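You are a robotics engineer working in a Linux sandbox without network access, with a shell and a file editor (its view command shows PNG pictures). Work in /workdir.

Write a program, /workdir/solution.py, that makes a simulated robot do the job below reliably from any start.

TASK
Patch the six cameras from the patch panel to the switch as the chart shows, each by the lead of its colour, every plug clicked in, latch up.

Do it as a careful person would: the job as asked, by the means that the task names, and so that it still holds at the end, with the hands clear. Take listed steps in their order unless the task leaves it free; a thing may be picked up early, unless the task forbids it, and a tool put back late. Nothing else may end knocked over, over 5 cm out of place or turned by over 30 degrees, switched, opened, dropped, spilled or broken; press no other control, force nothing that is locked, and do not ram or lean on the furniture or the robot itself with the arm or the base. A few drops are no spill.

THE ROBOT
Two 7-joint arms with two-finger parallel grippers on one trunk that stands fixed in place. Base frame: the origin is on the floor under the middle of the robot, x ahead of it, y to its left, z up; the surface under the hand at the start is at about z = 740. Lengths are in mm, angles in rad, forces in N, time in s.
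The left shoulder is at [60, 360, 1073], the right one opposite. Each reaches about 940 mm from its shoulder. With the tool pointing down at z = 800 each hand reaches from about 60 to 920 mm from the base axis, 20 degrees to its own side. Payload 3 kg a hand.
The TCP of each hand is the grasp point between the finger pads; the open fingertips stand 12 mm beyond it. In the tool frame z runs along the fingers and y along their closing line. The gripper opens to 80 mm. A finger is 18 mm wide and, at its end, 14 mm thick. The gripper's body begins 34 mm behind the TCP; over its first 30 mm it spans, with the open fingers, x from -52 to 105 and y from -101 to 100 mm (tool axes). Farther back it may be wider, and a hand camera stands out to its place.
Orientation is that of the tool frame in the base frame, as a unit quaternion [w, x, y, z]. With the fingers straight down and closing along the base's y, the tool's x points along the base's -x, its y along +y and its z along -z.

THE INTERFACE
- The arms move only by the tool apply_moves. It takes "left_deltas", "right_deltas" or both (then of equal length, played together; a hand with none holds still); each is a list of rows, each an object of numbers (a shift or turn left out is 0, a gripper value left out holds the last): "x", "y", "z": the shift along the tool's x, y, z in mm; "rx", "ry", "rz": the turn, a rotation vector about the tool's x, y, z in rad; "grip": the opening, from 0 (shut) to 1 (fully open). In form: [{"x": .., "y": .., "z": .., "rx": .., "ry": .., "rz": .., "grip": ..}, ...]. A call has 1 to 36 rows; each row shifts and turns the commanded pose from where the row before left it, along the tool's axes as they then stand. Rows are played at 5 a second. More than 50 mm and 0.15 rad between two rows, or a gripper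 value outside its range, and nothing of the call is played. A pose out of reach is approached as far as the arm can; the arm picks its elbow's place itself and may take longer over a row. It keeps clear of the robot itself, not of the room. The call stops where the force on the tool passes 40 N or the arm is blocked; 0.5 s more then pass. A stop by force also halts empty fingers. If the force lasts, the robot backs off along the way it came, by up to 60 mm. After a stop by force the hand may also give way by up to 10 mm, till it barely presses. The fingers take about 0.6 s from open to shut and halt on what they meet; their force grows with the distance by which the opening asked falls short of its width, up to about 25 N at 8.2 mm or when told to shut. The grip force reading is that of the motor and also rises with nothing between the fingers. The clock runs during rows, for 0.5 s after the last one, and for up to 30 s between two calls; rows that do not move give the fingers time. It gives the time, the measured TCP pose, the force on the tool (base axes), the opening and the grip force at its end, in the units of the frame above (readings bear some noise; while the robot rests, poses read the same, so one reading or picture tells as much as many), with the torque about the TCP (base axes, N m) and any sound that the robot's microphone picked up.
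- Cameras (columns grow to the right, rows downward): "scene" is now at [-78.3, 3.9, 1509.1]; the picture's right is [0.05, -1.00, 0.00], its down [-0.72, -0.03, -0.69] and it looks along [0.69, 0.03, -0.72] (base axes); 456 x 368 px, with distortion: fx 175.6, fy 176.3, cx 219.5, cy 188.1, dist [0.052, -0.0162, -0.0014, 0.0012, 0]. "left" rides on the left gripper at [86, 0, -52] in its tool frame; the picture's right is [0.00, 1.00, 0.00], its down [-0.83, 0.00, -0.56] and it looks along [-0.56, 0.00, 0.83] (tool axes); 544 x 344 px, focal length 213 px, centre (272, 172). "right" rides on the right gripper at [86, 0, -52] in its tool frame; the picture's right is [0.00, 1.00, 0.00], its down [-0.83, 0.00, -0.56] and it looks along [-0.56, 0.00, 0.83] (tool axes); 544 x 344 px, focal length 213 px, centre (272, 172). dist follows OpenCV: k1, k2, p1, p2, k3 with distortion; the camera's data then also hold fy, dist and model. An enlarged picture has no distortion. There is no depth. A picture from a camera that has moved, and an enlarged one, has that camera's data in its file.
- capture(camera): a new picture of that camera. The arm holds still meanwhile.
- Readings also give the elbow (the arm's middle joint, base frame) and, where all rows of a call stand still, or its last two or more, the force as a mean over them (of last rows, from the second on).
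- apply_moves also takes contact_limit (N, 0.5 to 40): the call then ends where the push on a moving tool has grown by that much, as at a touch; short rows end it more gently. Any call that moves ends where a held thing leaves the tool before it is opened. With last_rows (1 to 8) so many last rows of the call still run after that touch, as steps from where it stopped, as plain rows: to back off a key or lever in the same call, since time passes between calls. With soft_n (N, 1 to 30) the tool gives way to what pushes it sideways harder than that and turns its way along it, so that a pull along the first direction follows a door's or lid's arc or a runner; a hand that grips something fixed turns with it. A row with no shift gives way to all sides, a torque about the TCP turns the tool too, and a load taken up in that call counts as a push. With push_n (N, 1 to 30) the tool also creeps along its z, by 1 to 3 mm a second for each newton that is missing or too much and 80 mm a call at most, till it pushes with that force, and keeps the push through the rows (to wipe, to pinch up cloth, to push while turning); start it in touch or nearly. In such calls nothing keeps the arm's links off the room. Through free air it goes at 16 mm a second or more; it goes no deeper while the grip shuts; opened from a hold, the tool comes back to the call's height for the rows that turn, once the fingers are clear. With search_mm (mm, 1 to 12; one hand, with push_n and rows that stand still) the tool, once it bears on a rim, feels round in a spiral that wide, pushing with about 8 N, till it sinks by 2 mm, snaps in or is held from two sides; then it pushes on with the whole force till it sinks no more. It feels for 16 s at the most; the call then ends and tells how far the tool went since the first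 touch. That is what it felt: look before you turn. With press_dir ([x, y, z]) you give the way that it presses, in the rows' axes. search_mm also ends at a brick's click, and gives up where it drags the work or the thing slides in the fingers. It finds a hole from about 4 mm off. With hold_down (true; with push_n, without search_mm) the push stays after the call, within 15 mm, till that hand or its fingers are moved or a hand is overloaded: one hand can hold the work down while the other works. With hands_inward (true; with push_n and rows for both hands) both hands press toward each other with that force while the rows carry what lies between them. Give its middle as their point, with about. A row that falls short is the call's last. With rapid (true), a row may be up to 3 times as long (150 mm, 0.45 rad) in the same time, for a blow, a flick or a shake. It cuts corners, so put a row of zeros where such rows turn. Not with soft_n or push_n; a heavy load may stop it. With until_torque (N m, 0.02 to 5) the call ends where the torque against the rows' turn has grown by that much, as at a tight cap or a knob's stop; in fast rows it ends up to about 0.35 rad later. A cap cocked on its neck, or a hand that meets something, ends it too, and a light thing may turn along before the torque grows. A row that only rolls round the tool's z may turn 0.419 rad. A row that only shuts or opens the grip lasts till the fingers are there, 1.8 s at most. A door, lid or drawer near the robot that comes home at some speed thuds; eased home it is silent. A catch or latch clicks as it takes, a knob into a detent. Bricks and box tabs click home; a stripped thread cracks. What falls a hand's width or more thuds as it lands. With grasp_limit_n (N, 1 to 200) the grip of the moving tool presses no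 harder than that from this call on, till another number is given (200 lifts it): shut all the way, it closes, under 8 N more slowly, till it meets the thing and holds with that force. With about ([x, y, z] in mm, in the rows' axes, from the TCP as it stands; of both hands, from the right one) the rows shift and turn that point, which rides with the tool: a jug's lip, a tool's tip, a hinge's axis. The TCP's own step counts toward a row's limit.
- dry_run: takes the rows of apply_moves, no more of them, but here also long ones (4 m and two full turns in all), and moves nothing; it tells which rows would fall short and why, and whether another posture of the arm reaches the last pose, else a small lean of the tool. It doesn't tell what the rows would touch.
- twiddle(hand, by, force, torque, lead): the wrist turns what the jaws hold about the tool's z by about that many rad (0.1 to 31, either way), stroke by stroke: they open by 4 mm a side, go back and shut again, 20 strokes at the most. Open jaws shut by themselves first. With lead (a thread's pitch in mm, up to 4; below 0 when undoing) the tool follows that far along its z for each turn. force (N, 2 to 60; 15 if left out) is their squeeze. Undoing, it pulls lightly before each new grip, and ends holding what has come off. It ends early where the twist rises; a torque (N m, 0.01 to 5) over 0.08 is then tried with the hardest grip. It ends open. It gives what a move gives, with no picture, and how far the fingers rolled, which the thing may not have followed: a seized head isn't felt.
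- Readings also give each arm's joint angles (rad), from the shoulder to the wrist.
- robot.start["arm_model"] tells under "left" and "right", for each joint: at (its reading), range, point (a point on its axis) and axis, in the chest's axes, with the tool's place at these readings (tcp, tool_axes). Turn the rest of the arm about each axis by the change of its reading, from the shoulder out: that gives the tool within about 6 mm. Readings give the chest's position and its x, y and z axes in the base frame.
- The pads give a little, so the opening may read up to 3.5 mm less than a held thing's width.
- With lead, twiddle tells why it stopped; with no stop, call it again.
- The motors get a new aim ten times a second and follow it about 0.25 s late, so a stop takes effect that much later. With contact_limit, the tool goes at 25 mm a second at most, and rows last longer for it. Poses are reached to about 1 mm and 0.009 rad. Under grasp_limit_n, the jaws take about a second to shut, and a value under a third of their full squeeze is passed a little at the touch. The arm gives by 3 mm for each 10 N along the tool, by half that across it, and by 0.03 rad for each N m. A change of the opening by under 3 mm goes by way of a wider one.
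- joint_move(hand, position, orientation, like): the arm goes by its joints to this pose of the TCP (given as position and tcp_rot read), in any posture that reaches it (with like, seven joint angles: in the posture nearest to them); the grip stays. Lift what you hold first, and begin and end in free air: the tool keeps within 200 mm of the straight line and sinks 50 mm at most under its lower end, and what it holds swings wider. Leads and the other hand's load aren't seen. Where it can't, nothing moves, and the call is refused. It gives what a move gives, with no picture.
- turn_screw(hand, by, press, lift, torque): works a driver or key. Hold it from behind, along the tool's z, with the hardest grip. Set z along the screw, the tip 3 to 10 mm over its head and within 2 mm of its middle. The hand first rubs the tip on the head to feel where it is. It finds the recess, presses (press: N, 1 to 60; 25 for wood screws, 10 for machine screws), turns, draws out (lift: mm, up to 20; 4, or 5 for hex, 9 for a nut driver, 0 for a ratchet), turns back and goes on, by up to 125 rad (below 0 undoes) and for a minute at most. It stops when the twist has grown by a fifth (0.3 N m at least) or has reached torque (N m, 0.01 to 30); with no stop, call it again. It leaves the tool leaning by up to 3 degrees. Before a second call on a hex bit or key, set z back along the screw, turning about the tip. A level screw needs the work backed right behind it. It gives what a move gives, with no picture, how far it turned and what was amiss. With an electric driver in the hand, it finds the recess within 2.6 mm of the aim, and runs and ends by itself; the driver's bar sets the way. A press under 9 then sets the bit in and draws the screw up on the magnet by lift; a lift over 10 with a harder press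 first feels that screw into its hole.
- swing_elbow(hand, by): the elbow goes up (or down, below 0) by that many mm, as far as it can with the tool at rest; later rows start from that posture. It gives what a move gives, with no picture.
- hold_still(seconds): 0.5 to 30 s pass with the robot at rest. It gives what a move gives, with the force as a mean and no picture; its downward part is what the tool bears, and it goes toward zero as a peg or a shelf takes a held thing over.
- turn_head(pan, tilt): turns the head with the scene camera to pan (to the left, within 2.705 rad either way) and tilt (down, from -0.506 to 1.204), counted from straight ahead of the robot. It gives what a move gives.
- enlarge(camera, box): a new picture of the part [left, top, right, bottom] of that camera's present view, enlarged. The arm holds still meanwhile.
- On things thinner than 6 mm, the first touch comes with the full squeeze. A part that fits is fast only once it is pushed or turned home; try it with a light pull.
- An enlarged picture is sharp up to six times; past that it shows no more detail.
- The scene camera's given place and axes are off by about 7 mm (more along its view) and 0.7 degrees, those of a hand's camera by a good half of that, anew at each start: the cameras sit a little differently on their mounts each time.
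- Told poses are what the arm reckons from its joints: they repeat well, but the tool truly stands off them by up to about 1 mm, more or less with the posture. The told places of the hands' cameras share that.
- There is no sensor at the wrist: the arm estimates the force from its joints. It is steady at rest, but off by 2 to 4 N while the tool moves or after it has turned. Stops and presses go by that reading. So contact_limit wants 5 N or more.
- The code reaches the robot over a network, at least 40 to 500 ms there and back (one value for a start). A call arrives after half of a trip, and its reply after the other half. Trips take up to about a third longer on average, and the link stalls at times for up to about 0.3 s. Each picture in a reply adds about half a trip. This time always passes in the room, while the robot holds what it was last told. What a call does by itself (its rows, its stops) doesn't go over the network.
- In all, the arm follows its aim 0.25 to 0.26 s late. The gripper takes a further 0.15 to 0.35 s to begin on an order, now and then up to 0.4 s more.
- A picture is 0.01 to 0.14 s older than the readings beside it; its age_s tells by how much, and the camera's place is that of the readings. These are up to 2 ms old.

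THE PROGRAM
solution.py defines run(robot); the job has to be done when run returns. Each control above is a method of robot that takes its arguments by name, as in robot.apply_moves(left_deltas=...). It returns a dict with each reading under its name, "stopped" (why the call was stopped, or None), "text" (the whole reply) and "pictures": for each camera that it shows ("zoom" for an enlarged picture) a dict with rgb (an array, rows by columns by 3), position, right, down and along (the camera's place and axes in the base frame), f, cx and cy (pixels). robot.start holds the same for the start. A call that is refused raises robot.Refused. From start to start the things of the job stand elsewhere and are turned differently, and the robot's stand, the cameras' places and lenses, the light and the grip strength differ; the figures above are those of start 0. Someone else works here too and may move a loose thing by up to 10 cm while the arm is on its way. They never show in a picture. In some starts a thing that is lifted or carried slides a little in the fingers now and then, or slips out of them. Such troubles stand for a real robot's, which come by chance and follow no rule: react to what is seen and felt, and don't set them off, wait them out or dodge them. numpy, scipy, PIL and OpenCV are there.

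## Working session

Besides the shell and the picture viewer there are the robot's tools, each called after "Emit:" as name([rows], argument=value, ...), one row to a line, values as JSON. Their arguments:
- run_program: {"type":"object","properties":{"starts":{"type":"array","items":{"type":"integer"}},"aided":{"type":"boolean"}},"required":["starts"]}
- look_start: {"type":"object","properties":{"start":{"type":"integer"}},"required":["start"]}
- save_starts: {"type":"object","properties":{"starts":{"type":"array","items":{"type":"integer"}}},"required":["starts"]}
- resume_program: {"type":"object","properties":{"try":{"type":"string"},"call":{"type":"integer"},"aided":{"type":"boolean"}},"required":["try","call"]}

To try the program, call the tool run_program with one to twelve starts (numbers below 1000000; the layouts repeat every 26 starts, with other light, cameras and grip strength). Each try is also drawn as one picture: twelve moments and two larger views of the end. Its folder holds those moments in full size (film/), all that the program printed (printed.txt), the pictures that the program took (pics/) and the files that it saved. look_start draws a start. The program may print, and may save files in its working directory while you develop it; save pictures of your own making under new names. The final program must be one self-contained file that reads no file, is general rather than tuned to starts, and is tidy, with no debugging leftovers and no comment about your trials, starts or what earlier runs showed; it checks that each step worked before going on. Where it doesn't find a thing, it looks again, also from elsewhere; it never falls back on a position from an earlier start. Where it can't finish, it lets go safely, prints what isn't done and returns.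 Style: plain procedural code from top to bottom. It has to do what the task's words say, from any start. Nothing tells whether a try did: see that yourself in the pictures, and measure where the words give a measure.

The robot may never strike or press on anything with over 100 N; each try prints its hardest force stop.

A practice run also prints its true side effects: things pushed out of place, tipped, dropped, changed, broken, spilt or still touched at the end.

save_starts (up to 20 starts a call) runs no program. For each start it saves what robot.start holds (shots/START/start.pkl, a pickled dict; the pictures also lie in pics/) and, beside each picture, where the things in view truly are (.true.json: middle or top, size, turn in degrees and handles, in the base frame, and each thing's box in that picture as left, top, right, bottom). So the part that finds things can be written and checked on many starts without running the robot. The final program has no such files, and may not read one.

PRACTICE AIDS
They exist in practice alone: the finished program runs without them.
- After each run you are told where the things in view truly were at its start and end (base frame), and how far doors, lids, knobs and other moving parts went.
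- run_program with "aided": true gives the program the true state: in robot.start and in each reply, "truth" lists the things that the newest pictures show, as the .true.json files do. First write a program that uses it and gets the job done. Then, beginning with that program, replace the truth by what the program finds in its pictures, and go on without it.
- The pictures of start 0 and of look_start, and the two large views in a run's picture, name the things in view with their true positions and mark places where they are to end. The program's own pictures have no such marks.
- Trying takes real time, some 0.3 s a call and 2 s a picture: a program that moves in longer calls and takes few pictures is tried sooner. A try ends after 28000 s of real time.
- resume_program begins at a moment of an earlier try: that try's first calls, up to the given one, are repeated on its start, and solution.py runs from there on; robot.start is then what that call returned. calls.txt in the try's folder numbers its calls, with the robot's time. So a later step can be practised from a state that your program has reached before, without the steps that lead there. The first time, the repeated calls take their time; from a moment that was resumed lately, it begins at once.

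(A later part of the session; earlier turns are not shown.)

```bash
cd /workdir/dev; cat src/10_head.py src/15_dev.py src/20_motion.py src/30_camera.py src/40_cabinet.py
```

```text
"""Patch six cameras from the panel to the switch as the chart shows.

The hands find the cabinet and read the chart. They spread the leads toward the robot, so that no plug
stays where the finished loops will hang. Then each plug is taken by its boot and felt into its jack.

Lengths are in mm, angles in degrees. Places are in the cabinet's frame: its origin is on the mat under
the middle of the cabinet's face, with x into the cabinet, y to the left and z up. A hand's pose is
[x, y, z, yaw, pitch]; at yaw and pitch 0 the fingers point down with the camera behind them, and
a positive pitch points them forward.
"""
import itertools

import cv2
import numpy as np
from scipy.optimize import least_squares, linear_sum_assignment
from scipy.spatial.transform import Rotation

SIDE = {'left': 1, 'right': -1}
OTHER = {'left': 'right', 'right': 'left'}
SHOULDER = np.array([60, 360, 1073])   # the left one, in the base frame

# The cabinet, the chart and the mat.
JACKS = np.r_[192 - 28 * np.arange(6), 4 - 28 * np.arange(8)]   # y of the panel's jacks, then the switch's
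PANEL_JACKS = 6
RIM_Z = 39.3            # middle of a jack's white rim
JACK_Z = 38.0           # axis of a seated plug
MAT_FRONT, MAT_SIDE, MAT_THICKNESS = -255, 340, 8
CHART_FOOT = np.array([93, 0, RIM_Z])
CHART_UP = np.array([1, 0, 1]) / np.sqrt(2)
CHART_HALVES, CHART_ROWS = (0, 207), (118.5, 87, 55.5)   # right ends of the rows; their way up the chart

# Strength and hue of each lead's colour against grey, in the plane of chroma().
COLOURS = {name: strength * np.exp(1j * np.radians(hue)) for name, strength, hue in [
    ('orange', .88, 61), ('red', .82, 34), ('pink', .33, 5), ('purple', .44, 301), ('teal', .6, 212),
    ('white', 0, 0)]}
TABLE_TINT, WHITE_TINT = -.18 - .28j, -.02 + .04j

# A plug, about the middle of its boot, with x toward the tip and z toward the latch. Each part is coloured (1),
# the white latch (2) or the gap before the tip (3), and is given by cross-sections (x, half width, bottom, top).
PLUG_PARTS = [(label, np.array([(x, y, z) for x, half, *heights in sections for y in (-half, half) for z in heights]))
              for label, sections in [
                  (3, [(29, 5, -2, 2), (43, 6, -2, 2)]),
                  (1, [(-32, 2.5, -1.5, 1.5), (-19, 2.5, -1.5, 1.5)]),
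                  (1, [(-19, 3.5, -2.7, 2.7), (-7, 5.2, -3.8, 3.8)]),
                  (1, [(-7, 5.2, -3.8, 3.8), (-4, 6.4, -4.7, 4.7), (6, 6.4, -4.7, 4.7)]),
                  (1, [(6, 3.8, -2, 2), (11.5, 3.8, -2, 2)]),
                  (2, [(5, 1.6, 6.7, 7.5), (14.5, 1.6, 5.2, 6)]),
                  (2, [(14.5, 3, 5.2, 6), (25.3, 3, 3.4, 4.3)])]]
TIP = 26                # from the boot's middle to the tip
SEATED_X = -13.8        # the boot's middle when the plug is home

LEG = 239               # from a folded lead's bend to its boots

CLEAR_Z = 100           # a hand at this height clears the cabinet and the leads
BOOT_OPENING, CABLE_OPENING, FREE_OPENING = 22, 14, 26
FRONT_VIEW = [-200, -20, 200, 0, 30]   # a pose from which the whole cabinet shows
# Where the two plugs of each lead on the left are spread to, as (x, y, heading); the right is its mirror image.
FAN = [[(-440, 177, -149), (-377, 152, -141)],
       [(-337, 136, -136), (-288, 124, -132)],
       [(-208, 93, -118), (-158, 83, -114)]]
STRETCHED = np.array([-400, 0, 0, -155, 0, 0])   # where the free plug of a half-plugged left lead lies at ease

X, Y, Z = np.eye(3)
state = {}

import os, pickle, time, json  #dev
np.set_printoptions(precision=1, suppress=True, linewidth=220)  #dev
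def log(*a):  #dev
    with open('log.txt', 'a') as f: print(*a, file=f)  #dev
USUAL = ('position', 'tcp_rot', 'wrist_force', 'torque', 'width', 'gripper_force', 'joint', 'elbow', 'chest', 'head', 'mean force', 't: ', 'stops so far')  #dev
def extra(r): return [l for l in r['text'].split('\n') if not any(u in l.split(':')[0] + ': ' for u in USUAL) or 'stopped' in l or 'reach' in l]  #dev
def keep(name, thing):  #dev
    state['kept'] = state.get('kept', 0) + 1  #dev
    pickle.dump(thing, open('k%03d_%s.pkl' % (state['kept'], name), 'wb')); log('   kept k%03d_%s' % (state['kept'], name))  #dev
def true_plug(hand, colour, plug, truth=None, frame=None):  #dev
    frame = state['frame'][hand] if frame is None else frame; mid = plug[:3] + 3.5 * plug_axes(plug)[:, 0]  #dev
    ts = [(into_frame(frame, np.array(t['centre']), np.eye(3))[0], t) for t in truth or state.get('truth') or [] if colour + ' patch plug' in t['name']]  #dev
    if not ts: return ''  #dev
    p, t = min(ts, key=lambda a: np.linalg.norm(a[0] - mid)); d = mid - p  #dev
    return 'TRUE err %s dyaw %.1f tilt %d h %d' % (np.array([d @ ahead(plug[3]), d @ ahead(plug[3] + 90), d[2]]), wrapped(plug[3] - t['yaw'] - 90 + frame[3]), t['tilt'] - 90, t['foot_top_z'][1] - t['foot_top_z'][0])  #dev

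# ---------------------------------------------------------------- moving

def turned(rotation_vector):
    return Rotation.from_rotvec(rotation_vector).as_matrix()


def turn_between(axes, other_axes):
    return Rotation.from_matrix(axes.T @ other_axes).as_rotvec()


def wrapped(angle, middle=0):
    return (angle - middle + 180) % 360 - 180 + middle


def ahead(heading):
    """The level unit vector, or vectors, of a heading."""
    angle = np.radians(heading)
    return np.stack([np.cos(angle), np.sin(angle), 0 * angle], -1)


def tool_axes(yaw, pitch):
    return Rotation.from_euler('ZY', [yaw, 180 - pitch], degrees=True).as_matrix()


def into_frame(frame, place, axes):
    """A place and axes of the base frame, as seen from frame, which is [x, y, z, yaw]."""
    back = turned(-np.radians(frame[3]) * Z)
    return back @ (place - frame[:3]), back @ axes


def told(hand):
    """The tool's place and axes in the base frame, as last read."""
    w, x, y, z = state['reading'][hand + '_tcp_rot']
    return np.array(state['reading'][hand + '_position']), Rotation.from_quat([x, y, z, w]).as_matrix()


def as_pose(hand, place, axes):
    place, axes = into_frame(state['frame'][hand], place, axes)
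    yaw, pitch = np.degrees(np.arctan2([-axes[0, 1], -axes[2, 0]], [axes[1, 1], -axes[2, 2]]))
    return np.r_[place, wrapped(yaw, -45 * SIDE[hand]), pitch]


def pose_of(hand):
    return as_pose(hand, *told(hand))


def rows_through(hand, stops, widest_turn=7.5):
    """Rows that lead through stops, each (pose, mm a row), and the commanded place and axes after them."""
    frame = state['frame'][hand]
    to_base = turned(np.radians(frame[3]) * Z)
    place, axes = state['aim'][hand]
    last, rows = as_pose(hand, place, axes), []
    for pose, step in stops:
        way = np.asarray(pose) - last
        count = int(max(np.linalg.norm(way[:3]) / step, np.hypot(*way[3:]) / widest_turn)) + 1
        for goal in np.linspace(last, pose, count + 1)[1:]:
            shift = np.round(axes.T @ (frame[:3] + to_base @ goal[:3] - place), 1)
            turn = np.round(turn_between(axes, to_base @ tool_axes(*goal[3:])), 3)
            place, axes = place + axes @ shift, axes @ turned(turn)
            rows.append(dict(zip(('x', 'y', 'z', 'rx', 'ry', 'rz'), np.r_[shift, turn].tolist())))
        last = last + way
    return rows, (place, axes)


def play(hand, rows, aim, **options):
    """Play rows that end at aim and keep track of the commanded pose. True if the hand got there."""
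    for first in range(0, len(rows), 36):
        reply = state['robot'].apply_moves(**{hand + '_deltas': rows[first:first + 36]}, **options)
        state['reading'] = reply
        state['clicks'] += 'snap' in reply['text']
        if reply['stopped']:
            break
    place, axes = told(hand)
    arrived = not reply['stopped'] and np.linalg.norm(place - aim[0]) < 6
    share = .4 if arrived else 1
    state['aim'][hand] = aim[0] + share * (place - aim[0]), aim[1] @ turned(share * turn_between(aim[1], axes))
    log('    %s t %.1f' % (hand, reply['t']), 'aim', as_pose(hand, *aim), 'err', pose_of(hand) - as_pose(hand, *aim), 'F', reply[hand + '_wrist_force'], 'w', reply[hand + '_width'], 'el', np.round(reply[hand + '_elbow']), 'q', np.array(reply[hand + '_joint angles']), extra(reply) or '')  #dev
    return arrived


def move(hand, *stops, opening=None, rest=0, **options):
    rows, aim = rows_through(hand, stops)
    if opening is not None:
        rows[0]['grip'] = opening / 80
    return play(hand, rows + [{'x': 0}] * rest, aim, **options)


def nudge(hand, shift, step, **options):
    return move(hand, (as_pose(hand, *state['aim'][hand]) + np.r_[shift, 0, 0], step), **options)


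def width_of(hand):
    return state['reading'][hand + '_width']


def grip(hand, opening, **options):
    if not play(hand, [{'grip': opening / 80}], state['aim'][hand], **options):
        play(hand, [{'grip': opening / 80}], state['aim'][hand])
    return width_of(hand)


def in_reach(hand, *poses):
    if any(abs(pose[3] + 45 * SIDE[hand]) > 178 for pose in poses):
        return False
    rows, _ = rows_through(hand, [(pose, 150) for pose in poses], widest_turn=40)
    return 'fall short' not in state['robot'].dry_run(**{hand + '_deltas': rows})['text']


def raised(pose, height=CLEAR_Z):
    return np.r_[pose[:2], height, pose[3:]]


def from_shoulder(hand, place):
    """The level way from a hand's shoulder to a place."""
    shoulder, _ = into_frame(state['frame'][hand], SHOULDER * [1, SIDE[hand], 1], np.eye(3))
    return (place[:3] - shoulder) * [1, 1, 0]


def cramped(hand, place):
    return np.linalg.norm(from_shoulder(hand, place)) < 380


def hand_near(place):
    """The hand on the side of a place, unless that lies too close to its shoulder."""
    hand = 'left' if place[1] > 0 else 'right'
    return OTHER[hand] if cramped(hand, place) else hand


def rise(hand):
    """Lift a hand clear of everything, and away from its shoulder where the elbow could not fold further."""
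    pose = pose_of(hand)
    if pose[2] < CLEAR_Z - 5:
        way = from_shoulder(hand, pose)
        outward = np.r_[way * max(350 / np.linalg.norm(way) - 1, 0), 0, 0]
        move(hand, (raised(pose, max(pose[2], 35)), 15), (raised(pose) + outward, 25))


def park(hand, aside=400):
    """Put a hand high up on its own side, and unwind its arm if that has become twisted."""
    goal, joints = np.array([-200, aside * SIDE[hand], 250, 0, 0]), hand + '_joint angles'
    if np.abs(pose_of(hand) - goal).max() < 10:
        return
    rise(hand)
    _, (place, axes) = rows_through(hand, [(goal, 45)])
    if not move(hand, (goal, 45)) or np.abs(state['reading'][joints])[[0, 2, 4]].max() > 1.1:
        try:
            state['reading'] = state['robot'].joint_move(
                hand=hand, position=place.tolist(), like=list(state['robot'].start[joints]),
                orientation=np.roll(Rotation.from_matrix(axes).as_quat(), 1).tolist())
            log('  unwound', hand, state['reading']['t'], state['reading'][joints], extra(state['reading']))  #dev
        except state['robot'].Refused:
            log('  UNWIND REFUSED')  #dev
            return
        state['aim'][hand] = told(hand)


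def travel(hand, pose, **options):
    """Go to a pose in the air, over the cabinet and the leads, with the other hand out of the way."""
    park(OTHER[hand])
    rise(hand)
    if move(hand, (pose, 45), **options):
        return True
    park(hand)
    return move(hand, (pose, 45), **options)


def lowest(ground, pitch):
    """The hand's height at which the fingertips just clear the ground."""
    return ground + .8 + 12 * np.cos(np.radians(pitch)) + 9 * abs(np.sin(np.radians(pitch)))


def clears_cabinet(pose):
    """Whether the gripper's body stays off the cabinet at that pose."""
    underside = grid(-34 * Z, X, Y, np.linspace(-52, 105, 9), np.linspace(-101, 101, 9))
    x, y, z = (pose[:3] + underside @ tool_axes(*pose[3:]).T).T
    return not np.any((x > -8) & (abs(y) < 235) & (z < 75))

# ---------------------------------------------------------------- cameras

def placed(picture, frame, mount):
    """A picture as a camera in the cabinet's frame. mount corrects its told place and axes (mm, degrees)."""
    axes = np.column_stack([picture['right'], picture['down'], picture['along']])
    eye, axes = into_frame(frame, picture['position'] + axes @ mount[:3], axes @ turned(np.radians(mount[3:])))
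    return {'eye': eye, 'axes': axes, 'f': picture['f'], 'rgb': picture['rgb'],
            'centre': np.array([picture['cx'], picture['cy']]) - .5}


def project(camera, points):
    seen = (points - camera['eye']) @ camera['axes']
    return camera['centre'] + camera['f'] * seen[..., :2] / np.maximum(seen[..., 2:], 1)


def sample(camera, image, points, border=cv2.BORDER_CONSTANT):
    """What an image of that camera holds at a two-dimensional array of points."""
    return cv2.remap(image, project(camera, points).astype(np.float32), None, cv2.INTER_LINEAR, borderMode=border)


def grid(origin, right, down, columns, rows):
    return origin + columns[None, :, None] * right + rows[:, None, None] * down


def face_view(camera, columns, rows):
    """The cabinet's face in grey, seen straight on: columns run to the right, rows down from the rims."""
    return sample(camera, camera['rgb'], grid(RIM_Z * Z, -Y, -Z, columns, rows)).mean(2, dtype=np.float32)


def picture_of(hand, box):
    reply = state['robot'].enlarge(camera=hand, box=[int(edge) for edge in box])
    state['truth'] = reply.get('truth')  #dev
    return reply['pictures']['zoom']


def look(hand, points):
    """A picture from where the hand is, enlarged to just hold the points."""
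    place, axes = into_frame(state['frame'][hand], *told(hand))
    camera = {'eye': place + axes @ [86, 0, -52], 'axes': axes @ [[0, -.83, -.56], [1, 0, 0], [0, -.56, .83]],
              'f': 213, 'centre': np.array([272, 172])}
    pixels = np.clip(project(camera, np.reshape(points, (-1, 3))), 10, [534, 334])
    picture = picture_of(hand, np.r_[pixels.min(0) - 10, pixels.max(0) + 10])
    return placed(picture, state['frame'][hand], state['mount'][hand])


def chroma(rgb):
    """Colour without brightness, as a complex number whose angle is the hue."""
    red, green, blue = np.moveaxis(np.log(np.float32(rgb) + 8), -1, 0)
    return (red - green) / 2 ** .5 + 1j * (red + green - 2 * blue) / 6 ** .5


# ---------------------------------------------------------------- the cabinet

def rim_template(resolution):
    across, up = np.meshgrid(np.arange(-10, 10.1, resolution), np.arange(-9, 9.1, resolution))
    return np.exp(-np.maximum(abs(across) - 7.15, abs(up) - 6) ** 2 / 1.3).astype(np.float32)


def search_cabinet(picture, mat_height):
    """The frame in which the row of jacks fits the picture best, and how well, from 0 to 1."""
    best, template, columns = (0, None), rim_template(1), np.arange(-510., 511)
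    for x, yaw in itertools.product(range(660, 880, 5), range(-8, 9, 2)):
        frame = np.array([x, 0, mat_height, yaw], float)
        face = face_view(placed(picture, frame, np.zeros(6)), columns, np.arange(-21., 22))
        match = cv2.matchTemplate(face, template, cv2.TM_CCOEFF_NORMED)
        fit = np.mean([match[:, 200 - y:801 - y] for y in JACKS], 0)
        row, column = np.unravel_index(fit.argmax(), fit.shape)
        if fit.max() > best[0]:
            best = fit.max(), frame + np.r_[ahead(yaw - 90) * (column - 300) - (row - 12) * Z, 0]
    return best


def find_rims(camera, reach):
    """The jacks that show within reach of where they are expected: their places and their pixels."""
    places, pixels = [], []
    for y in JACKS:
        place = np.array([0, y, RIM_Z])
        corners = project(camera, grid(place, Y, Z, np.array([-12, 12]), np.array([-11, 11])))
        if corners.min() < 0 or (corners > [543, 343]).any():
            continue
        face = face_view(camera, np.arange(-10 - reach, 10.1 + reach, .2) - y, np.arange(-9 - reach, 9.1 + reach, .2))
        _, fit, _, spot = cv2.minMaxLoc(cv2.matchTemplate(face, rim_template(.2), cv2.TM_CCOEFF_NORMED))
        if fit > .7:
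            places.append(place)
            pixels.append(project(camera, place - np.r_[0, np.array(spot) * .2 - reach]))
    return np.reshape(places, (-1, 3)), np.reshape(pixels, (-1, 2))


def find_pads(picture):
    """The pixels of the inner, lower corners of the two dark pads, which must stand against a plain wall."""
    grey = cv2.GaussianBlur(picture['rgb'].mean(2, dtype=np.float32), (0, 0), .8)
    dark = grey < (np.median(grey[150:250, 240:300]) + np.percentile(grey[150:267], 2)) / 2
    _, labels, boxes, _ = cv2.connectedComponentsWithStats(
        cv2.morphologyEx(np.uint8(dark), cv2.MORPH_OPEN, np.ones((7, 7))))
    first, second = (boxes[labels[195:235, column - 15:column + 15].max()] for column in (90, 454))
    return np.array([[first[0] + first[2], first[1]], second[:2]]) - .5


def fit_frame(guess, pads, sightings):
    """The cabinet's frame and the camera's mount that explain where the pads and the rims were seen."""
    def misfit(values):
        frame, mount, wobbles = values[:4], values[4:10], values[10:].reshape(-1, 6)
        parts = [mount / [3, 3, 3, .4, .4, .4], (wobbles / [.5, .5, .5, .1, .1, .1]).ravel(),
                 (frame - guess) / [30, 30, 5, 5]]
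        picture, places, pixels = pads
        parts.append((project(placed(picture, np.zeros(4), mount), places) - pixels).ravel())
        for (picture, places, pixels), wobble in zip(sightings, wobbles):
            parts.append((project(placed(picture, frame, mount + wobble), places) - pixels).ravel() / .4)
        return np.concatenate(parts)
    values = least_squares(misfit, np.r_[guess, np.zeros(6 + 6 * len(sightings))], loss='soft_l1', f_scale=2).x
    return values[:4], values[4:10]
```

```bash
cd /workdir/dev; cat src/50_chart.py src/60_leads.py src/65_setup.py
```

```text
# ---------------------------------------------------------------- the chart

def lettering(ink):
    """The writing in a patch (high values are ink), centred and brought to one size."""
    ink = cv2.morphologyEx(ink, cv2.MORPH_TOPHAT, np.ones((41, 15)))
    low, high = np.percentile(ink, [25, 97])
    ink = np.clip((ink - low) / max(high - low, 1) * 1.6 - .4, 0, 1).astype(np.float32)
    moments = cv2.moments(ink + 1e-6)
    column, row = moments['m10'] / moments['m00'], moments['m01'] / moments['m00']
    across, down = (np.sqrt(moments[name] / moments['m00']) for name in ('mu20', 'mu02'))
    across, down = (across / 18 if across > down else down / 8), down / 8
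    to_patch = np.array([[across, 0, column - 40 * across], [0, down, row - 18 * down]])
    shape = cv2.warpAffine(ink, to_patch, (80, 36), flags=cv2.INTER_LINEAR | cv2.WARP_INVERSE_MAP)
    return cv2.GaussianBlur(shape, (0, 0), 1)


def alike(writing, other):
    """How well two pieces of writing agree once they are laid over each other, up to 1."""
    other = np.pad(other, ((3, 3), (8, 8)))
    return max(cv2.matchTemplate(other, cv2.resize(writing, (width, 36)), cv2.TM_CCOEFF_NORMED).max()
               for width in range(74, 87))


def label_of(camera, jack):
    """The writing over a jack: a dark name on the panel, a light number on the switch."""
    if jack < PANEL_JACKS:
        return lettering(-face_view(camera, np.arange(-11.5, 11.5, .2) - JACKS[jack], np.arange(-22, -13, .2)))
    return lettering(face_view(camera, np.arange(-7, 7, .2) - JACKS[jack], np.arange(-24, -10, .2)))


def chart_entry(camera, right_end):
    """A row of the chart: its name, the chroma of its colour patch against the paper, and its number."""
    name, patch, number = (
        sample(camera, camera['rgb'], grid(right_end, -Y, -CHART_UP, np.arange(*span, .4), np.arange(-half, half, .4)))
        for span, half in (((-198, -141), 14), ((-134, -49), 10), ((-38, -10), 14)))
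    tint = chroma(np.median(patch, (0, 1))) - chroma(np.median(number, (0, 1)))
    return lettering(-name.mean(2)), tint, lettering(-number.mean(2))


def match_chart(entries, labels):
    """The two jacks of each colour, and how well the worst piece of writing matched, up to 1."""
    names, tints, numbers = (np.array(column) for column in zip(*entries))
    name_fit = np.array([[alike(name, label) for label in labels[:PANEL_JACKS]] for name in names])
    number_fit = np.array([[alike(number, label) for label in labels[PANEL_JACKS:]] for number in numbers])
    rows, panel = linear_sum_assignment(-name_fit)
    _, switch = linear_sum_assignment(-number_fit)
    _, colours = linear_sum_assignment(abs(tints[:, None] - np.array(list(COLOURS.values()))) ** 2)
    chart = {list(COLOURS)[colour]: [int(first), int(PANEL_JACKS + second)]
             for colour, first, second in zip(colours, panel, switch)}
    log('chart fits', *[np.round(100 * v).astype(int) for v in (name_fit[rows, panel], np.sort(name_fit)[:, -2], number_fit[rows, switch], np.sort(number_fit)[:, -2], abs(tints - np.array(list(COLOURS.values()))[colours]))])  #dev
    return chart, min(name_fit[rows, panel].min(), number_fit[rows, switch].min())


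# ---------------------------------------------------------------- seeing the leads

def onto_mat(places):
    """How far each place lies behind the mat's front edge."""
    frame, mat = state['frame']['left'], state['mat_frame']
    return places[..., :3] @ ahead(mat[3] - frame[3]) + (frame - mat)[:3] @ ahead(mat[3]) - MAT_FRONT


def ground_at(places):
    """The height of the mat or the table under each place."""
    return np.where((onto_mat(places) > 0) & (abs(places[..., 1]) < MAT_SIDE), 0, -MAT_THICKNESS)


def pixel_places(camera):
    """Where each pixel's line of sight meets the mat's level."""
    rows, columns = np.indices(camera['rgb'].shape[:2])
    rays = (np.dstack([columns, rows, 0 * rows]) + np.r_[-camera['centre'], camera['f']]) @ camera['axes'].T
    return camera['eye'] + rays * camera['eye'][2] / np.maximum(-rays[..., 2:], 1)


def ground_colour(rgb, on_mat, size):
    """The colour of the lit mat or table round each pixel."""
    rows, columns = np.indices(on_mat.shape)
    # Black and white specks stand in for the other ground: they leave a median as it is. More white ones lift it.
    specks = np.uint8(255 * ((rows + columns) % 2))[..., None]
    ground = rgb.copy()
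    for region in (on_mat, ~on_mat):
        own = np.where(region[..., None], rgb, specks)
        own[(columns + 2 * rows) % 5 == 0] = 255
        ground[region] = cv2.medianBlur(own, size)[region]
    return ground


def with_maps(camera, grey, up_to_x=-4):
    """The camera with a map for each lead: how far each pixel stands out from the ground in that colour."""
    rgb = cv2.GaussianBlur(camera['rgb'], (0, 0), .6)
    scale, places = camera['f'] / camera['eye'][2], pixel_places(camera)
    ground = ground_colour(rgb, onto_mat(places) > -3, min(2 * int(25 * scale) + 1, 151))
    tint, ground_tint = chroma(rgb) - grey, chroma(ground) - grey
    ways = np.complex64([*COLOURS.values(), TABLE_TINT])[:, None, None] + 1e-3 - ground_tint
    shares = (tint - ground_tint) / ways
    nearest = abs((shares - np.clip(shares.real, .4, 1.2)) * ways).argmin(0)
    maps = {colour: (2.5 * shares[i].real - .55) * (nearest == i) for i, colour in enumerate(COLOURS)}
    lighter = (rgb.sum(2) + 24.) / (ground.sum(2) + 24.) - 1
    white = np.minimum(lighter / (.15 + abs(ground_tint)) - .25, 2 - abs(tint - WHITE_TINT) / .12)
    maps['white'] = cv2.morphologyEx(white, cv2.MORPH_CLOSE, np.ones((2 * int(.9 * scale) + 1,) * 2))
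    wanted = places[..., 0] < up_to_x
    return dict(camera, maps={colour: np.float32(np.clip(part, 0, wanted)) for colour, part in maps.items()})


def plug_axes(plug):
    """A plug is [x, y, z, heading, rise, roll] of its boot's middle; its x points to the tip, its z to the latch."""
    return Rotation.from_euler('ZYX', plug[3:] * [1, -1, 1], degrees=True).as_matrix()


def drawn(camera, plug, top_only=False):
    """Where the plug would show in the picture, by the labels of its parts."""
    canvas, axes = np.zeros(camera['rgb'].shape[:2], np.uint8), plug_axes(plug)
    for label, corners in PLUG_PARTS:
        points = plug[:3] + corners @ axes.T
        if top_only:
            points[:, 2] -= 1.6 * np.minimum(corners[:, 1:] @ axes[2, 1:], 0)
        cv2.fillConvexPoly(canvas, cv2.convexHull(np.int32(16 * project(camera, points))), label, cv2.LINE_8, 4)
    return canvas


def search_plugs(camera, colour):
    """What may be loose plugs of that colour, the likeliest first, as (likeness, plug)."""
    places = grid(0 * X, -Y, -X, np.arange(-400, 400, 1.5), np.arange(0, 530, 1.5))
    own, white = (sample(camera, camera['maps'][name], places) for name in (colour, 'white'))
    above = {'eye': 1500 * Z, 'axes': np.column_stack([-Y, -X, -Z]), 'f': 1000, 'centre': np.array([26, 26]),
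             'rgb': np.zeros((53, 53))}
    headings, scores = np.arange(0, 360, 10), []
    for heading in headings:
        parts = drawn(above, np.array([0, 0, 0, heading, 0, 0.]))
        offsets = grid(0 * X, -Y, -X, *[1.5 * np.arange(-26, 27)] * 2)
        along, across = offsets @ ahead(heading), abs(offsets @ ahead(heading + 90))
        flanks, cable, latch = (parts == 1) & (across > 3), (parts == 1) & (along < -15), parts == 2
        beside = (across > np.interp(along, [-24, -5], [5, 9])) & (across < 13) & (abs(along) < 32)
        beyond = (along > (30 if colour == 'white' else 16)) & (along < 38) & (across < 6)
        kernel = sum(weight * part / part.sum() for weight, part in
                     ((.6, flanks), (.25, cable), (-.6, beside), (-.35, beyond)))
        scores.append(cv2.filter2D(own, -1, kernel) + cv2.filter2D(white, -1, .15 * latch / latch.sum()))
    best, found = np.max(scores, 0) * (places[..., 0] > -498), []
    while best.max() > .3 and len(found) < 5:
        row, column = np.unravel_index(best.argmax(), best.shape)
        place, heading = places[row, column], headings[np.argmax([score[row, column] for score in scores])]
        lifted = place + (camera['eye'] - place) * (ground_at(place) + 5) / camera['eye'][2]
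        found.append((float(best.max()), np.r_[lifted, wrapped(heading), 0, 0]))
        best[np.linalg.norm(places - place - np.clip((places - place) @ ahead(heading), -40, 25)[..., None]
                            * ahead(heading), axis=2) < 11] = 0
    return found


def likeness(cameras, colour, plug):
    """How well the pictures show a plug there: about 1 if they do, below 0 if they do not."""
    total = 0
    for camera in cameras:
        parts = drawn(camera, plug, top_only=colour == 'white')   # white's shaded sides are as grey as the mat
        for label, name in ((1, colour), (2, 'white')):
            shown = camera['maps'][name][parts == label]
            total += (1.6 * shown.sum() - .6 * shown.size) / camera['plug_area']
        total -= 1.6 * camera['maps'][colour][parts == 3].sum() / camera['plug_area']
    return total / len(cameras)


def around(camera, plug):
    """The part of a camera's maps that lies round a plug, at about two pixels a millimetre."""
    scale = 2.2 * ((plug[:3] - camera['eye']) @ camera['axes'][:, 2]) / camera['f']
    shift = 110 - scale * project(camera, plug[:3])
    maps = {name: cv2.GaussianBlur(cv2.warpAffine(part, np.c_[scale * np.eye(2), shift], (220, 220)), (0, 0), 1.2)
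            for name, part in camera['maps'].items()}
    near = dict(camera, maps=maps, rgb=maps['white'], f=scale * camera['f'], centre=scale * camera['centre'] + shift)
    return dict(near, plug_area=np.count_nonzero(drawn(near, plug) % 3) + 1)


def climb(score, values, steps):
    """Improve the values by ever smaller steps, which are the rows of steps and the sums of two of them."""
    moves = [sign * step for step in steps for sign in (1, -1)]
    pairs = [first + second for first, second in itertools.combinations(moves, 2) if np.any(first + second)]
    best = score(values)
    for size in (1, .5, .25, .12):
        for _ in range(12):
            before = best
            for choices in (moves, pairs):
                for step in choices if best == before else ():
                    trial = score(values + size * step)
                    if trial > best:
                        best, values = trial, values + size * step
            if best == before:
                break
    return best, values


def resting_rise(plug):
    """How a plug slopes when nothing lies under it: nose down, if its cable comes over the mat's edge."""
    overhang = -onto_mat(plug) / max(-ahead(plug[3])[0], .1)
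    return np.interp(overhang, [0, 15, 240], [0, -7, 0])


def fit_plug(cameras, colour, plug):
    """The pose near plug that two or more pictures show best, and its likeness."""
    near = [around(camera, plug) for camera in cameras]
    to_eye = np.mean([camera['eye'] for camera in cameras], 0) - plug[:3]
    steps = np.diag([2., 2, 0, 6, 8, 24])
    steps[2, :3] = 3 * to_eye / to_eye[2]

    def score(pose):
        sunk = max(0, ground_at(pose) + 4 - pose[2])
        return likeness(near, colour, pose) - .01 * sunk - (pose[4] / 150) ** 2 - abs(wrapped(pose[5])) / 1200

    _, plug = climb(score, plug, steps[:4])
    plug = max((np.r_[plug[:5], roll] for roll in range(-180, 180, 45)), key=score)
    fit, plug = climb(score, plug, steps)
    slope = resting_rise(plug) if abs(plug[4] - resting_rise(plug)) < 7 else plug[4]
    return np.r_[plug[:4], slope, wrapped(plug[5])], fit


def shown_at(cameras, colour, places):
    """How plainly all cameras show that colour at a two-dimensional array of places."""
    return np.min([sample(camera, camera['maps'][colour], places) for camera in cameras], 0)


def trace_cable(cameras, colour, start):
    """Follow a cable away from its plug while the pictures show it. Points are [x, y, z, heading to the plug]."""
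    soft = [cv2.GaussianBlur(camera['maps'][colour], (0, 0), 1.3 * camera['f'] / camera['eye'][2]) for camera in cameras]
    bends, climbs = np.array(list(itertools.product((-18, -9, -3, 0, 3, 9, 18), (-1.5, 0, 1.5)))).T
    paths, sums, support = np.array([[start]]), np.zeros(1), np.ones((1, 1))
    for _ in range(16):
        headings = paths[:, -1, 3:] + bends
        places = paths[:, -1:, :3] - 6 * ahead(headings) + climbs[:, None] * Z
        places[..., 2] = np.maximum(places[..., 2], ground_at(places) + 2.5)
        shown = np.mean([sample(camera, image, places) for camera, image in zip(cameras, soft)], 0)
        totals = sums[:, None] + shown - (bends / 35) ** 2 - .02 * abs(climbs) - .001 * places[..., 2]
        kept = np.unravel_index(np.argsort(-totals, axis=None)[:300], totals.shape)
        paths = np.concatenate([paths[kept[0]], np.c_[places[kept], headings[kept]][:, None]], 1)
        sums, support = totals[kept], np.c_[support[kept[0]], shown[kept]]
    last = np.flatnonzero(support[0] > .6 * np.median(support[0, 1:6]) + .05)[-1]
    return paths[0, :last + 1]


def crowding(cameras, colour, spot, opening):
    """How much is in the way of fingers that come down round a lead at a spot [x, y, z, heading]; 0 if nothing."""
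    across = np.arange(-opening / 2 - 14, opening / 2 + 15)
    footprint = grid(spot[:3], ahead(spot[3] + 90), ahead(spot[3]), across, np.arange(-10., 11))
    column = np.vstack([footprint + height * Z for height in range(-2, 40, 3)])
    under_finger = abs(across) > opening / 2 - 2
    shown = np.max([shown_at(cameras, name, column) * (under_finger | (name not in (colour, 'white')))
                    for name in COLOURS], 0)
    edge = np.ptp(ground_at(np.array([footprint, footprint + 7 * X]))) > 0 and spot[2] < 2
    return np.mean(shown.reshape(-1, *footprint.shape[:2]).max(0) > .6) + .1 * edge


def free_place(camera, wish):
    """The pose nearest to wish where a plug would lie in the open, in the middle of the table."""
    places = grid(0 * X, X, Y, np.arange(-420, -149, 4.), np.arange(-170, 171, 4.))
    taken, cost = np.max(list(camera['maps'].values()), 0), np.linalg.norm(places[..., :2] - wish[:2], axis=2)
    for along, aside in itertools.product(range(-40, 31, 4), range(-30, 31, 4)):
        near = places + along * ahead(wish[3]) + aside * ahead(wish[3] + 90)
        cost += 40 * (sample(camera, taken, near) > .6) + 5 * (ground_at(near) != ground_at(places))
    place = places.reshape(-1, 3)[cost.argmin()]
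    return np.r_[place[:2], ground_at(place) + 5, wish[3], 0, 0]

# ---------------------------------------------------------------- getting to know the place

def find_cabinet():
    """Set both hands' frames roughly on the cabinet. False if it does not show from anywhere."""
    park('right', 340)
    for pose in (FRONT_VIEW, [-150, -20, 160, -10, 30], [-150, 80, 160, 0, 30], [-260, 0, 180, 0, 35]):
        move('left', (pose, 45), opening=80, rest=2)
        fit, frame = search_cabinet(picture_of('left', [72, 20, 472, 273]), state['frame']['left'][2])
        log('cabinet', round(float(fit), 2), frame)  #dev
        if fit > .42:
            state['frame'] = {hand: frame for hand in SIDE}
            return True
    return False


def calibrate(hand):
    """Fit a hand's frame and camera mount to its pads and the jacks; give the labels of its own jacks, or None."""
    side, guess, old_mount = SIDE[hand], state['frame'][hand], state['mount'][hand]
    own = np.arange(PANEL_JACKS) if hand == 'left' else np.arange(PANEL_JACKS, len(JACKS))
    park(OTHER[hand])
    move(hand, ([-130, 90 * side, 230, 0, 35], 45), opening=80, rest=2)
    picture, (place, axes) = picture_of(hand, [112, 142, 432, 344]), told(hand)
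    corners = np.array([[.7, -width_of(hand) / 2, 16], [.7, width_of(hand) / 2, 16]])
    pads, sightings = (picture, place + corners @ axes.T, find_pads(picture)), []
    for x, y, z, yaw, pitch in ([-55, 100, 150, 0, 5], [-65, 140, 115, -40, 20], [-65, 60, 115, 30, 20],
                                [-35, 105, 100, 0, 35]):
        move(hand, ([x, y * side, z, yaw * side, pitch], 30), rest=2)
        picture = picture_of(hand, [72, 20, 472, 273])
        state['frame'][hand], state['mount'][hand] = fit_frame(guess, pads, sightings)
        sightings.append((picture, *find_rims(placed(picture, state['frame'][hand], state['mount'][hand]), 10)))
    state['frame'][hand], state['mount'][hand] = frame, mount = fit_frame(guess, pads, sightings)
    log('calibrated', hand, [len(s[1]) for s in sightings], frame.round(2).tolist(), mount.round(2).tolist()); keep('cal_' + hand, (guess, pads, sightings))  #dev
    if sum(len(places) for _, places, _ in sightings) < 16:
        state['frame'][hand], state['mount'][hand] = guess, old_mount
        return None
    high = placed(sightings[0][0], frame, mount)
    mat = sample(high, high['rgb'], grid(0 * X, -X, side * Y, np.arange(40, 130), np.arange(0, 220)))
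    state['grey'][hand] = chroma(np.median(mat, (0, 1)))
    labels = []
    for jacks in np.split(own, 2):
        camera = look(hand, grid(RIM_Z * Z, Y, Z, JACKS[jacks[[0, -1]]] + [12, -12], np.array([10, 24])))
        labels += [label_of(camera, jack) for jack in jacks]
    return labels


def read_chart(hand, labels):
    """The two jacks of each colour, or None if the chart cannot be read."""
    park(OTHER[hand])
    for pose in ([-110, -20, 215, 0, 35], [-60, -40, 200, 0, 40], [-160, 0, 240, 0, 35]):
        move(hand, (pose, 30), rest=2)
        entries = []
        for shift in CHART_HALVES:
            camera = look(hand, grid(CHART_FOOT, -Y, CHART_UP, np.array([-200, -8]) + shift, np.array([40, 135])))
            entries += [chart_entry(camera, CHART_FOOT - shift * Y + way * CHART_UP) for way in CHART_ROWS]
        chart, fit = match_chart(entries, labels)
        if fit > .8:
            return chart
    return None


def follow_cabinet():
    """Note how the cabinet's labels look; in later calls, move the frames along if it has been shifted."""
    travel('left', FRONT_VIEW, opening=80, rest=2)
    picture, frame = picture_of('left', [72, 20, 472, 273]), state['frame']['left']
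    keep('follow', (picture, frame, state['mount']['left'], state.get('label_strip')))  #dev

    def strip(shift, reach=0):
        camera = placed(picture, frame + shift, state['mount']['left'])
        return face_view(camera, np.arange(-225. - reach, 226 + reach), np.arange(-30., -9))

    def fits(shift, reach=0):
        return cv2.matchTemplate(strip(shift, reach), state['label_strip'], cv2.TM_CCOEFF_NORMED)[0]

    state.setdefault('label_strip', strip(0))
    shifts = np.array(list(itertools.product(range(-111, 112, 3), [0.], [0], range(-20, 21))))
    shift = max(shifts, key=lambda shift: fits(shift, 110).max())
    shift[:3] += (fits(shift, 110).argmax() - 110) * ahead(frame[3] + shift[3] - 90)
    fit, shift = climb(lambda shift: fits(shift)[0], shift, np.diag([2, 1, 0, .5]))
    log('  FOLLOW', shift, '%.2f' % fit)  #dev
    if fit > .7 and np.abs(shift * [1, 1, 0, 3]).max() > 2:
        state['frame'] = {hand: state['frame'][hand] + shift for hand in SIDE}
```

```bash
cd /workdir/dev; cat src/70_looking.py src/75_laying.py
```

```text
# ---------------------------------------------------------------- looking for plugs

def survey(hand, x=-250, y=0):
    """A wide picture of the leads on and near a hand's side of the table."""
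    travel(hand, [x, y * SIDE[hand], 300, -90 * SIDE[hand], -22], rest=2)
    camera = placed(picture_of(hand, [100, 0, 444, 217]), state['frame'][hand], state['mount'][hand])
    keep('survey', (camera, state['grey'][hand], state['frame'][hand], state['truth']))  #dev
    state['overview'] = with_maps(camera, state['grey'][hand])
    return state['overview']


def in_a_jack(plug):
    """Whether what seems a loose plug is rather one that sticks in a jack."""
    return plug[0] > -60 and (plug[2] > 25 or abs(wrapped(plug[3])) > 135)


def loose_plugs(colour, count, mistakes):
    """Where count plugs of a lead seem to lie, apart from the places that were mistaken for one."""
    own, found = state['owner'][colour], []
    for hand, viewpoint in itertools.product((own, OTHER[own]), [(-250, 0), (-190, 150)]):
        sightings = sorted(found + search_plugs(survey(hand, *viewpoint), colour), key=lambda seen: -seen[0])
        found = []
        for score, plug in sightings:
            others = mistakes + [kept for _, kept in found]
            if not in_a_jack(plug) and all(np.linalg.norm(plug[:2] - other[:2]) > 12 for other in others):
                found.append((score, plug))
        log('  seen', colour, *['%.2f %s' % (a, p[[0, 1, 3]].astype(int)) for a, p in found[:4]])  #dev
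        if sum(score > .48 for score, _ in found) >= count:
            break
    return [plug for _, plug in found[:count]]


def stereo(hand, place, yaw, pitch=0, **options):
    """Two close pictures of a place, taken side by side."""
    cameras = []
    for aside in (-35, 35):
        travel(hand, np.r_[(place + aside * ahead(yaw + 90))[:2], 125, yaw, pitch], rest=2)
        corners = grid(place, ahead(yaw), ahead(yaw + 90), np.array([-70, 70]), np.array([-60, 60]))
        cameras.append(with_maps(look(hand, corners), state['grey'][hand], **options))
    return cameras


def inspect(hand, colour, guess, yaw, pitch=0):
    """Look closely at what seemed a plug. Gives its pose, or None, and the two cameras."""
    cameras = stereo(hand, guess[:3] - 15 * ahead(guess[3]), yaw, pitch)
    keep('inspect_' + colour, ([{k: v for k, v in c.items() if k != 'maps'} for c in cameras], state['grey'][hand], state['frame'][hand], state['truth'], guess))  #dev
    plug, fit = best_plug(cameras, colour, guess)
    log('  inspected', colour, plug, 'fit %.2f' % fit, 'guess', guess[[0, 1, 3]], true_plug(hand, colour, plug))  #dev
    return (plug if fit > .25 and not in_a_jack(plug) else None), cameras


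def best_plug(cameras, colour, guess):
    """The plug near a guess, whichever way round it lies, and its likeness."""
    seen = [plug for _, plug in search_plugs(cameras[1], colour) if np.linalg.norm(plug[:2] - guess[:2]) < 25]
    starts = [guess, guess + [0, 0, 0, 180, 0, 0]] + seen[:1]
    plug, fit = max((fit_plug(cameras, colour, start) for start in starts), key=lambda found: found[1])
    plug[3] = wrapped(plug[3], guess[3])
    return plug, fit


def seat_of(jack):
    return np.array([SEATED_X, JACKS[jack], JACK_Z, 0, 0, 0])


def hand_for(jack):
    return min(SIDE, key=lambda hand: np.linalg.norm(from_shoulder(hand, seat_of(jack))))


def plug_in_jack(colour, jack):
    """The plug of that colour that sticks in a jack, however far, or None."""
    cameras = stereo(hand_for(jack), seat_of(jack)[:3] - 30 * X, 0, 12, up_to_x=55)
    near = [around(camera, seat_of(jack)) for camera in cameras]

    def filled(plug):
        return np.mean([camera['maps'][colour][drawn(camera, plug) == 1].mean() for camera in near])

    shifts = itertools.product(range(-14, 3), (-1, 0, 1), (-1, 0, 1))
    plug = max((seat_of(jack) + np.r_[shift, 0, 0, 0] for shift in shifts), key=filled)
    log('  in jack', colour, jack, (plug - seat_of(jack))[:3], '%.2f' % filled(plug)); keep('jack_%s_%d' % (colour, jack), ([{k: v for k, v in c.items() if k != 'maps'} for c in cameras], state['grey'][hand_for(jack)]))  #dev
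    return plug if filled(plug) > .6 else None


# ---------------------------------------------------------------- laying leads out

def easy_yaw(hand, heading):
    """Of the two yaws that set the fingers across a heading, the one that suits the wrist."""
    return wrapped(2 * heading, -120 * SIDE[hand]) / 2


def come_down(hand, pose, opening, short=2):
    """Lower the fingers from above to a pose, the last bit slowly. True if they stop no more than that short of it."""
    if (travel(hand, raised(pose), opening=opening)
            and move(hand, (raised(pose, max(pose[2] + 22, 62 if pose[0] > -100 else 0)), 20))):
        move(hand, (pose + [0, 0, 4, 0, 0], 5), (pose, 1.4), contact_limit=12)
        return pose_of(hand)[2] < pose[2] + short
    return False


def let_go(hand, room=0 * X):
    """Open the fingers and rise. A cable that springs back would ride up on a finger, so that one makes room."""
    grip(hand, FREE_OPENING)
    if np.linalg.norm(room) > 4:
        nudge(hand, room / 2 + 3 * Z, 8, opening=FREE_OPENING + np.linalg.norm(room), rest=2)
    nudge(hand, 18 * Z, 4, contact_limit=10)
    grip(hand, 70)
    rise(hand)


def put_down(hand, start):
    """Lower what the hand has brought from start till the ground bears its whole weight, and let go."""
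    end = pose_of(hand)
    across = ahead(end[3] + 90)
    room = np.clip((start - end)[:3] @ across / 4, -30, 30) * across
    footprint = grid(end[:3], across, ahead(end[3]), np.array([-28, 28]), np.array([-10, 10]))
    low = lowest(ground_at(np.array([footprint, footprint + room])).max(), end[4]) + .4
    if not move(hand, (raised(end, low + 9), 12), (raised(end, low), 3), contact_limit=12):
        move(hand, (raised(end, low), 2), contact_limit=12)
    let_go(hand, room)


def cable_spot(cameras, colour, plug, turn, back):
    """A free spot [x, y, z, heading] on the cable about that far behind a boot, and the hand's pose there."""
    cable = trace_cable(cameras, colour, np.r_[plug[:3] - 26 * plug_axes(plug)[:, 0], plug[3]])
    choices = []
    for index, spot in enumerate(cable[min(1, len(cable) - 1):]):
        ground = ground_at(grid(spot[:3], X, Y, np.array([-22, 22]), np.array([-22, 22]))).max()
        pose = np.r_[spot[:2], max(lowest(ground, 0), spot[2] + 5), spot[3] + turn, 0]
        cost = crowding(cameras, colour, spot, CABLE_OPENING) + abs(6 * index - back) / 600 + (not clears_cabinet(pose))
        choices.append((cost, spot, pose))
    log('  cable', len(cable), np.array([100 * c[0] for c in choices]).astype(int), min(choices, key=lambda choice: choice[0])[1])  #dev
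    return min(choices, key=lambda choice: choice[0])[1:]


def swing(pose, plug, goal):
    """Poses that take a hand along with a plug to goal, round the bend of its lead."""
    poses = []
    bend, new_bend = (end[:3] * [1, 1, 0] - LEG * ahead(end[3]) for end in (plug, goal))
    for share in (1 / 3, 2 / 3, 1):
        turn = share * (goal[3] - plug[3])
        place = bend + share * (new_bend - bend) + turned(np.radians(turn) * Z) @ (pose[:3] - bend)
        poses.append(np.r_[place, pose[3] + turn, pose[4]])
    return poses


def rake(hand, spot, plug, goal):
    """With shut fingers, draw a cable out from where the hand has no room to grasp it."""
    place = spot[:3] - 12 * ahead(spot[3]) + 17 * X
    pose = np.array([min(place[0], -48 if state['seated'] else -25), place[1], 15.6, 0, 28])
    if come_down(hand, pose, 0):
        way = swing(pose - [9, 0, 0, 0, 0], plug, goal)
        move(hand, *[(np.r_[stop[:3], 0, 28], 8) for stop in way], contact_limit=10)
    nudge(hand, [3, 0, 20], 10)
    rise(hand)


def lay_out(hand, cameras, colour, plug, goal, back=0):
    """Take a plug by its cable, about that far back from the boot, and lay it down at goal."""
    midway = (plug[3] + goal[3]) / 2
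    spot, pose = cable_spot(cameras, colour, plug, easy_yaw(hand, midway) - midway, back)
    if not clears_cabinet(pose):
        rake(hand, spot, plug, goal)
        return
    if not (come_down(hand, pose, CABLE_OPENING, short=5) and 1.5 < grip(hand, 0) < 7):
        log('  FAILED cable', width_of(hand))  #dev
        let_go(hand)
        return
    height, guard = (pose[2] + 45, {'contact_limit': 10}) if state['seated'] else (pose[2] + 12, {})
    way = [(raised(stop, height), 25) for stop in swing(pose, plug, goal)]
    move(hand, (raised(pose, height), 12), *way, **guard)
    put_down(hand, pose)


def draw_out(colour, goals):
    """Lay a lead's plugs at their goals, the outer one first, till both are seen to lie that far out."""
    mistakes = []
    for _ in range(5):
        guesses = sorted(loose_plugs(colour, 2, mistakes), key=lambda plug: plug[0])
        behind = [(guess, goal) for guess, goal in zip(guesses, goals) if guess[0] > goal[0] + 27]
        if not behind:
            return
        log('SPREAD', colour, 't', state['reading']['t'])  #dev
        guess, goal = behind[0]
        hand, guess[3] = hand_near(goal), wrapped(guess[3], goal[3])
        plug, cameras = inspect(hand, colour, guess, easy_yaw(hand, guess[3]))
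        if plug is None:
            mistakes.append(guess)
        else:
            lay_out(hand, cameras, colour, plug, goal)


def spread(hand):
    """Fan out the leads on a hand's side toward the robot, and note how far out each lies."""
    camera, side = survey(hand), SIDE[hand]
    seen = [(plug[0], colour) for colour in COLOURS for score, plug in search_plugs(camera, colour)[:1]
            if score > .42 and plug[1] * side > 0]
    for (_, colour), places in zip(sorted(seen), FAN):
        state['owner'][colour], state['lies_at'][colour] = hand, places[1][0]
        draw_out(colour, [np.array([x, y * side, 0, heading * side]) for x, y, heading in places])
```

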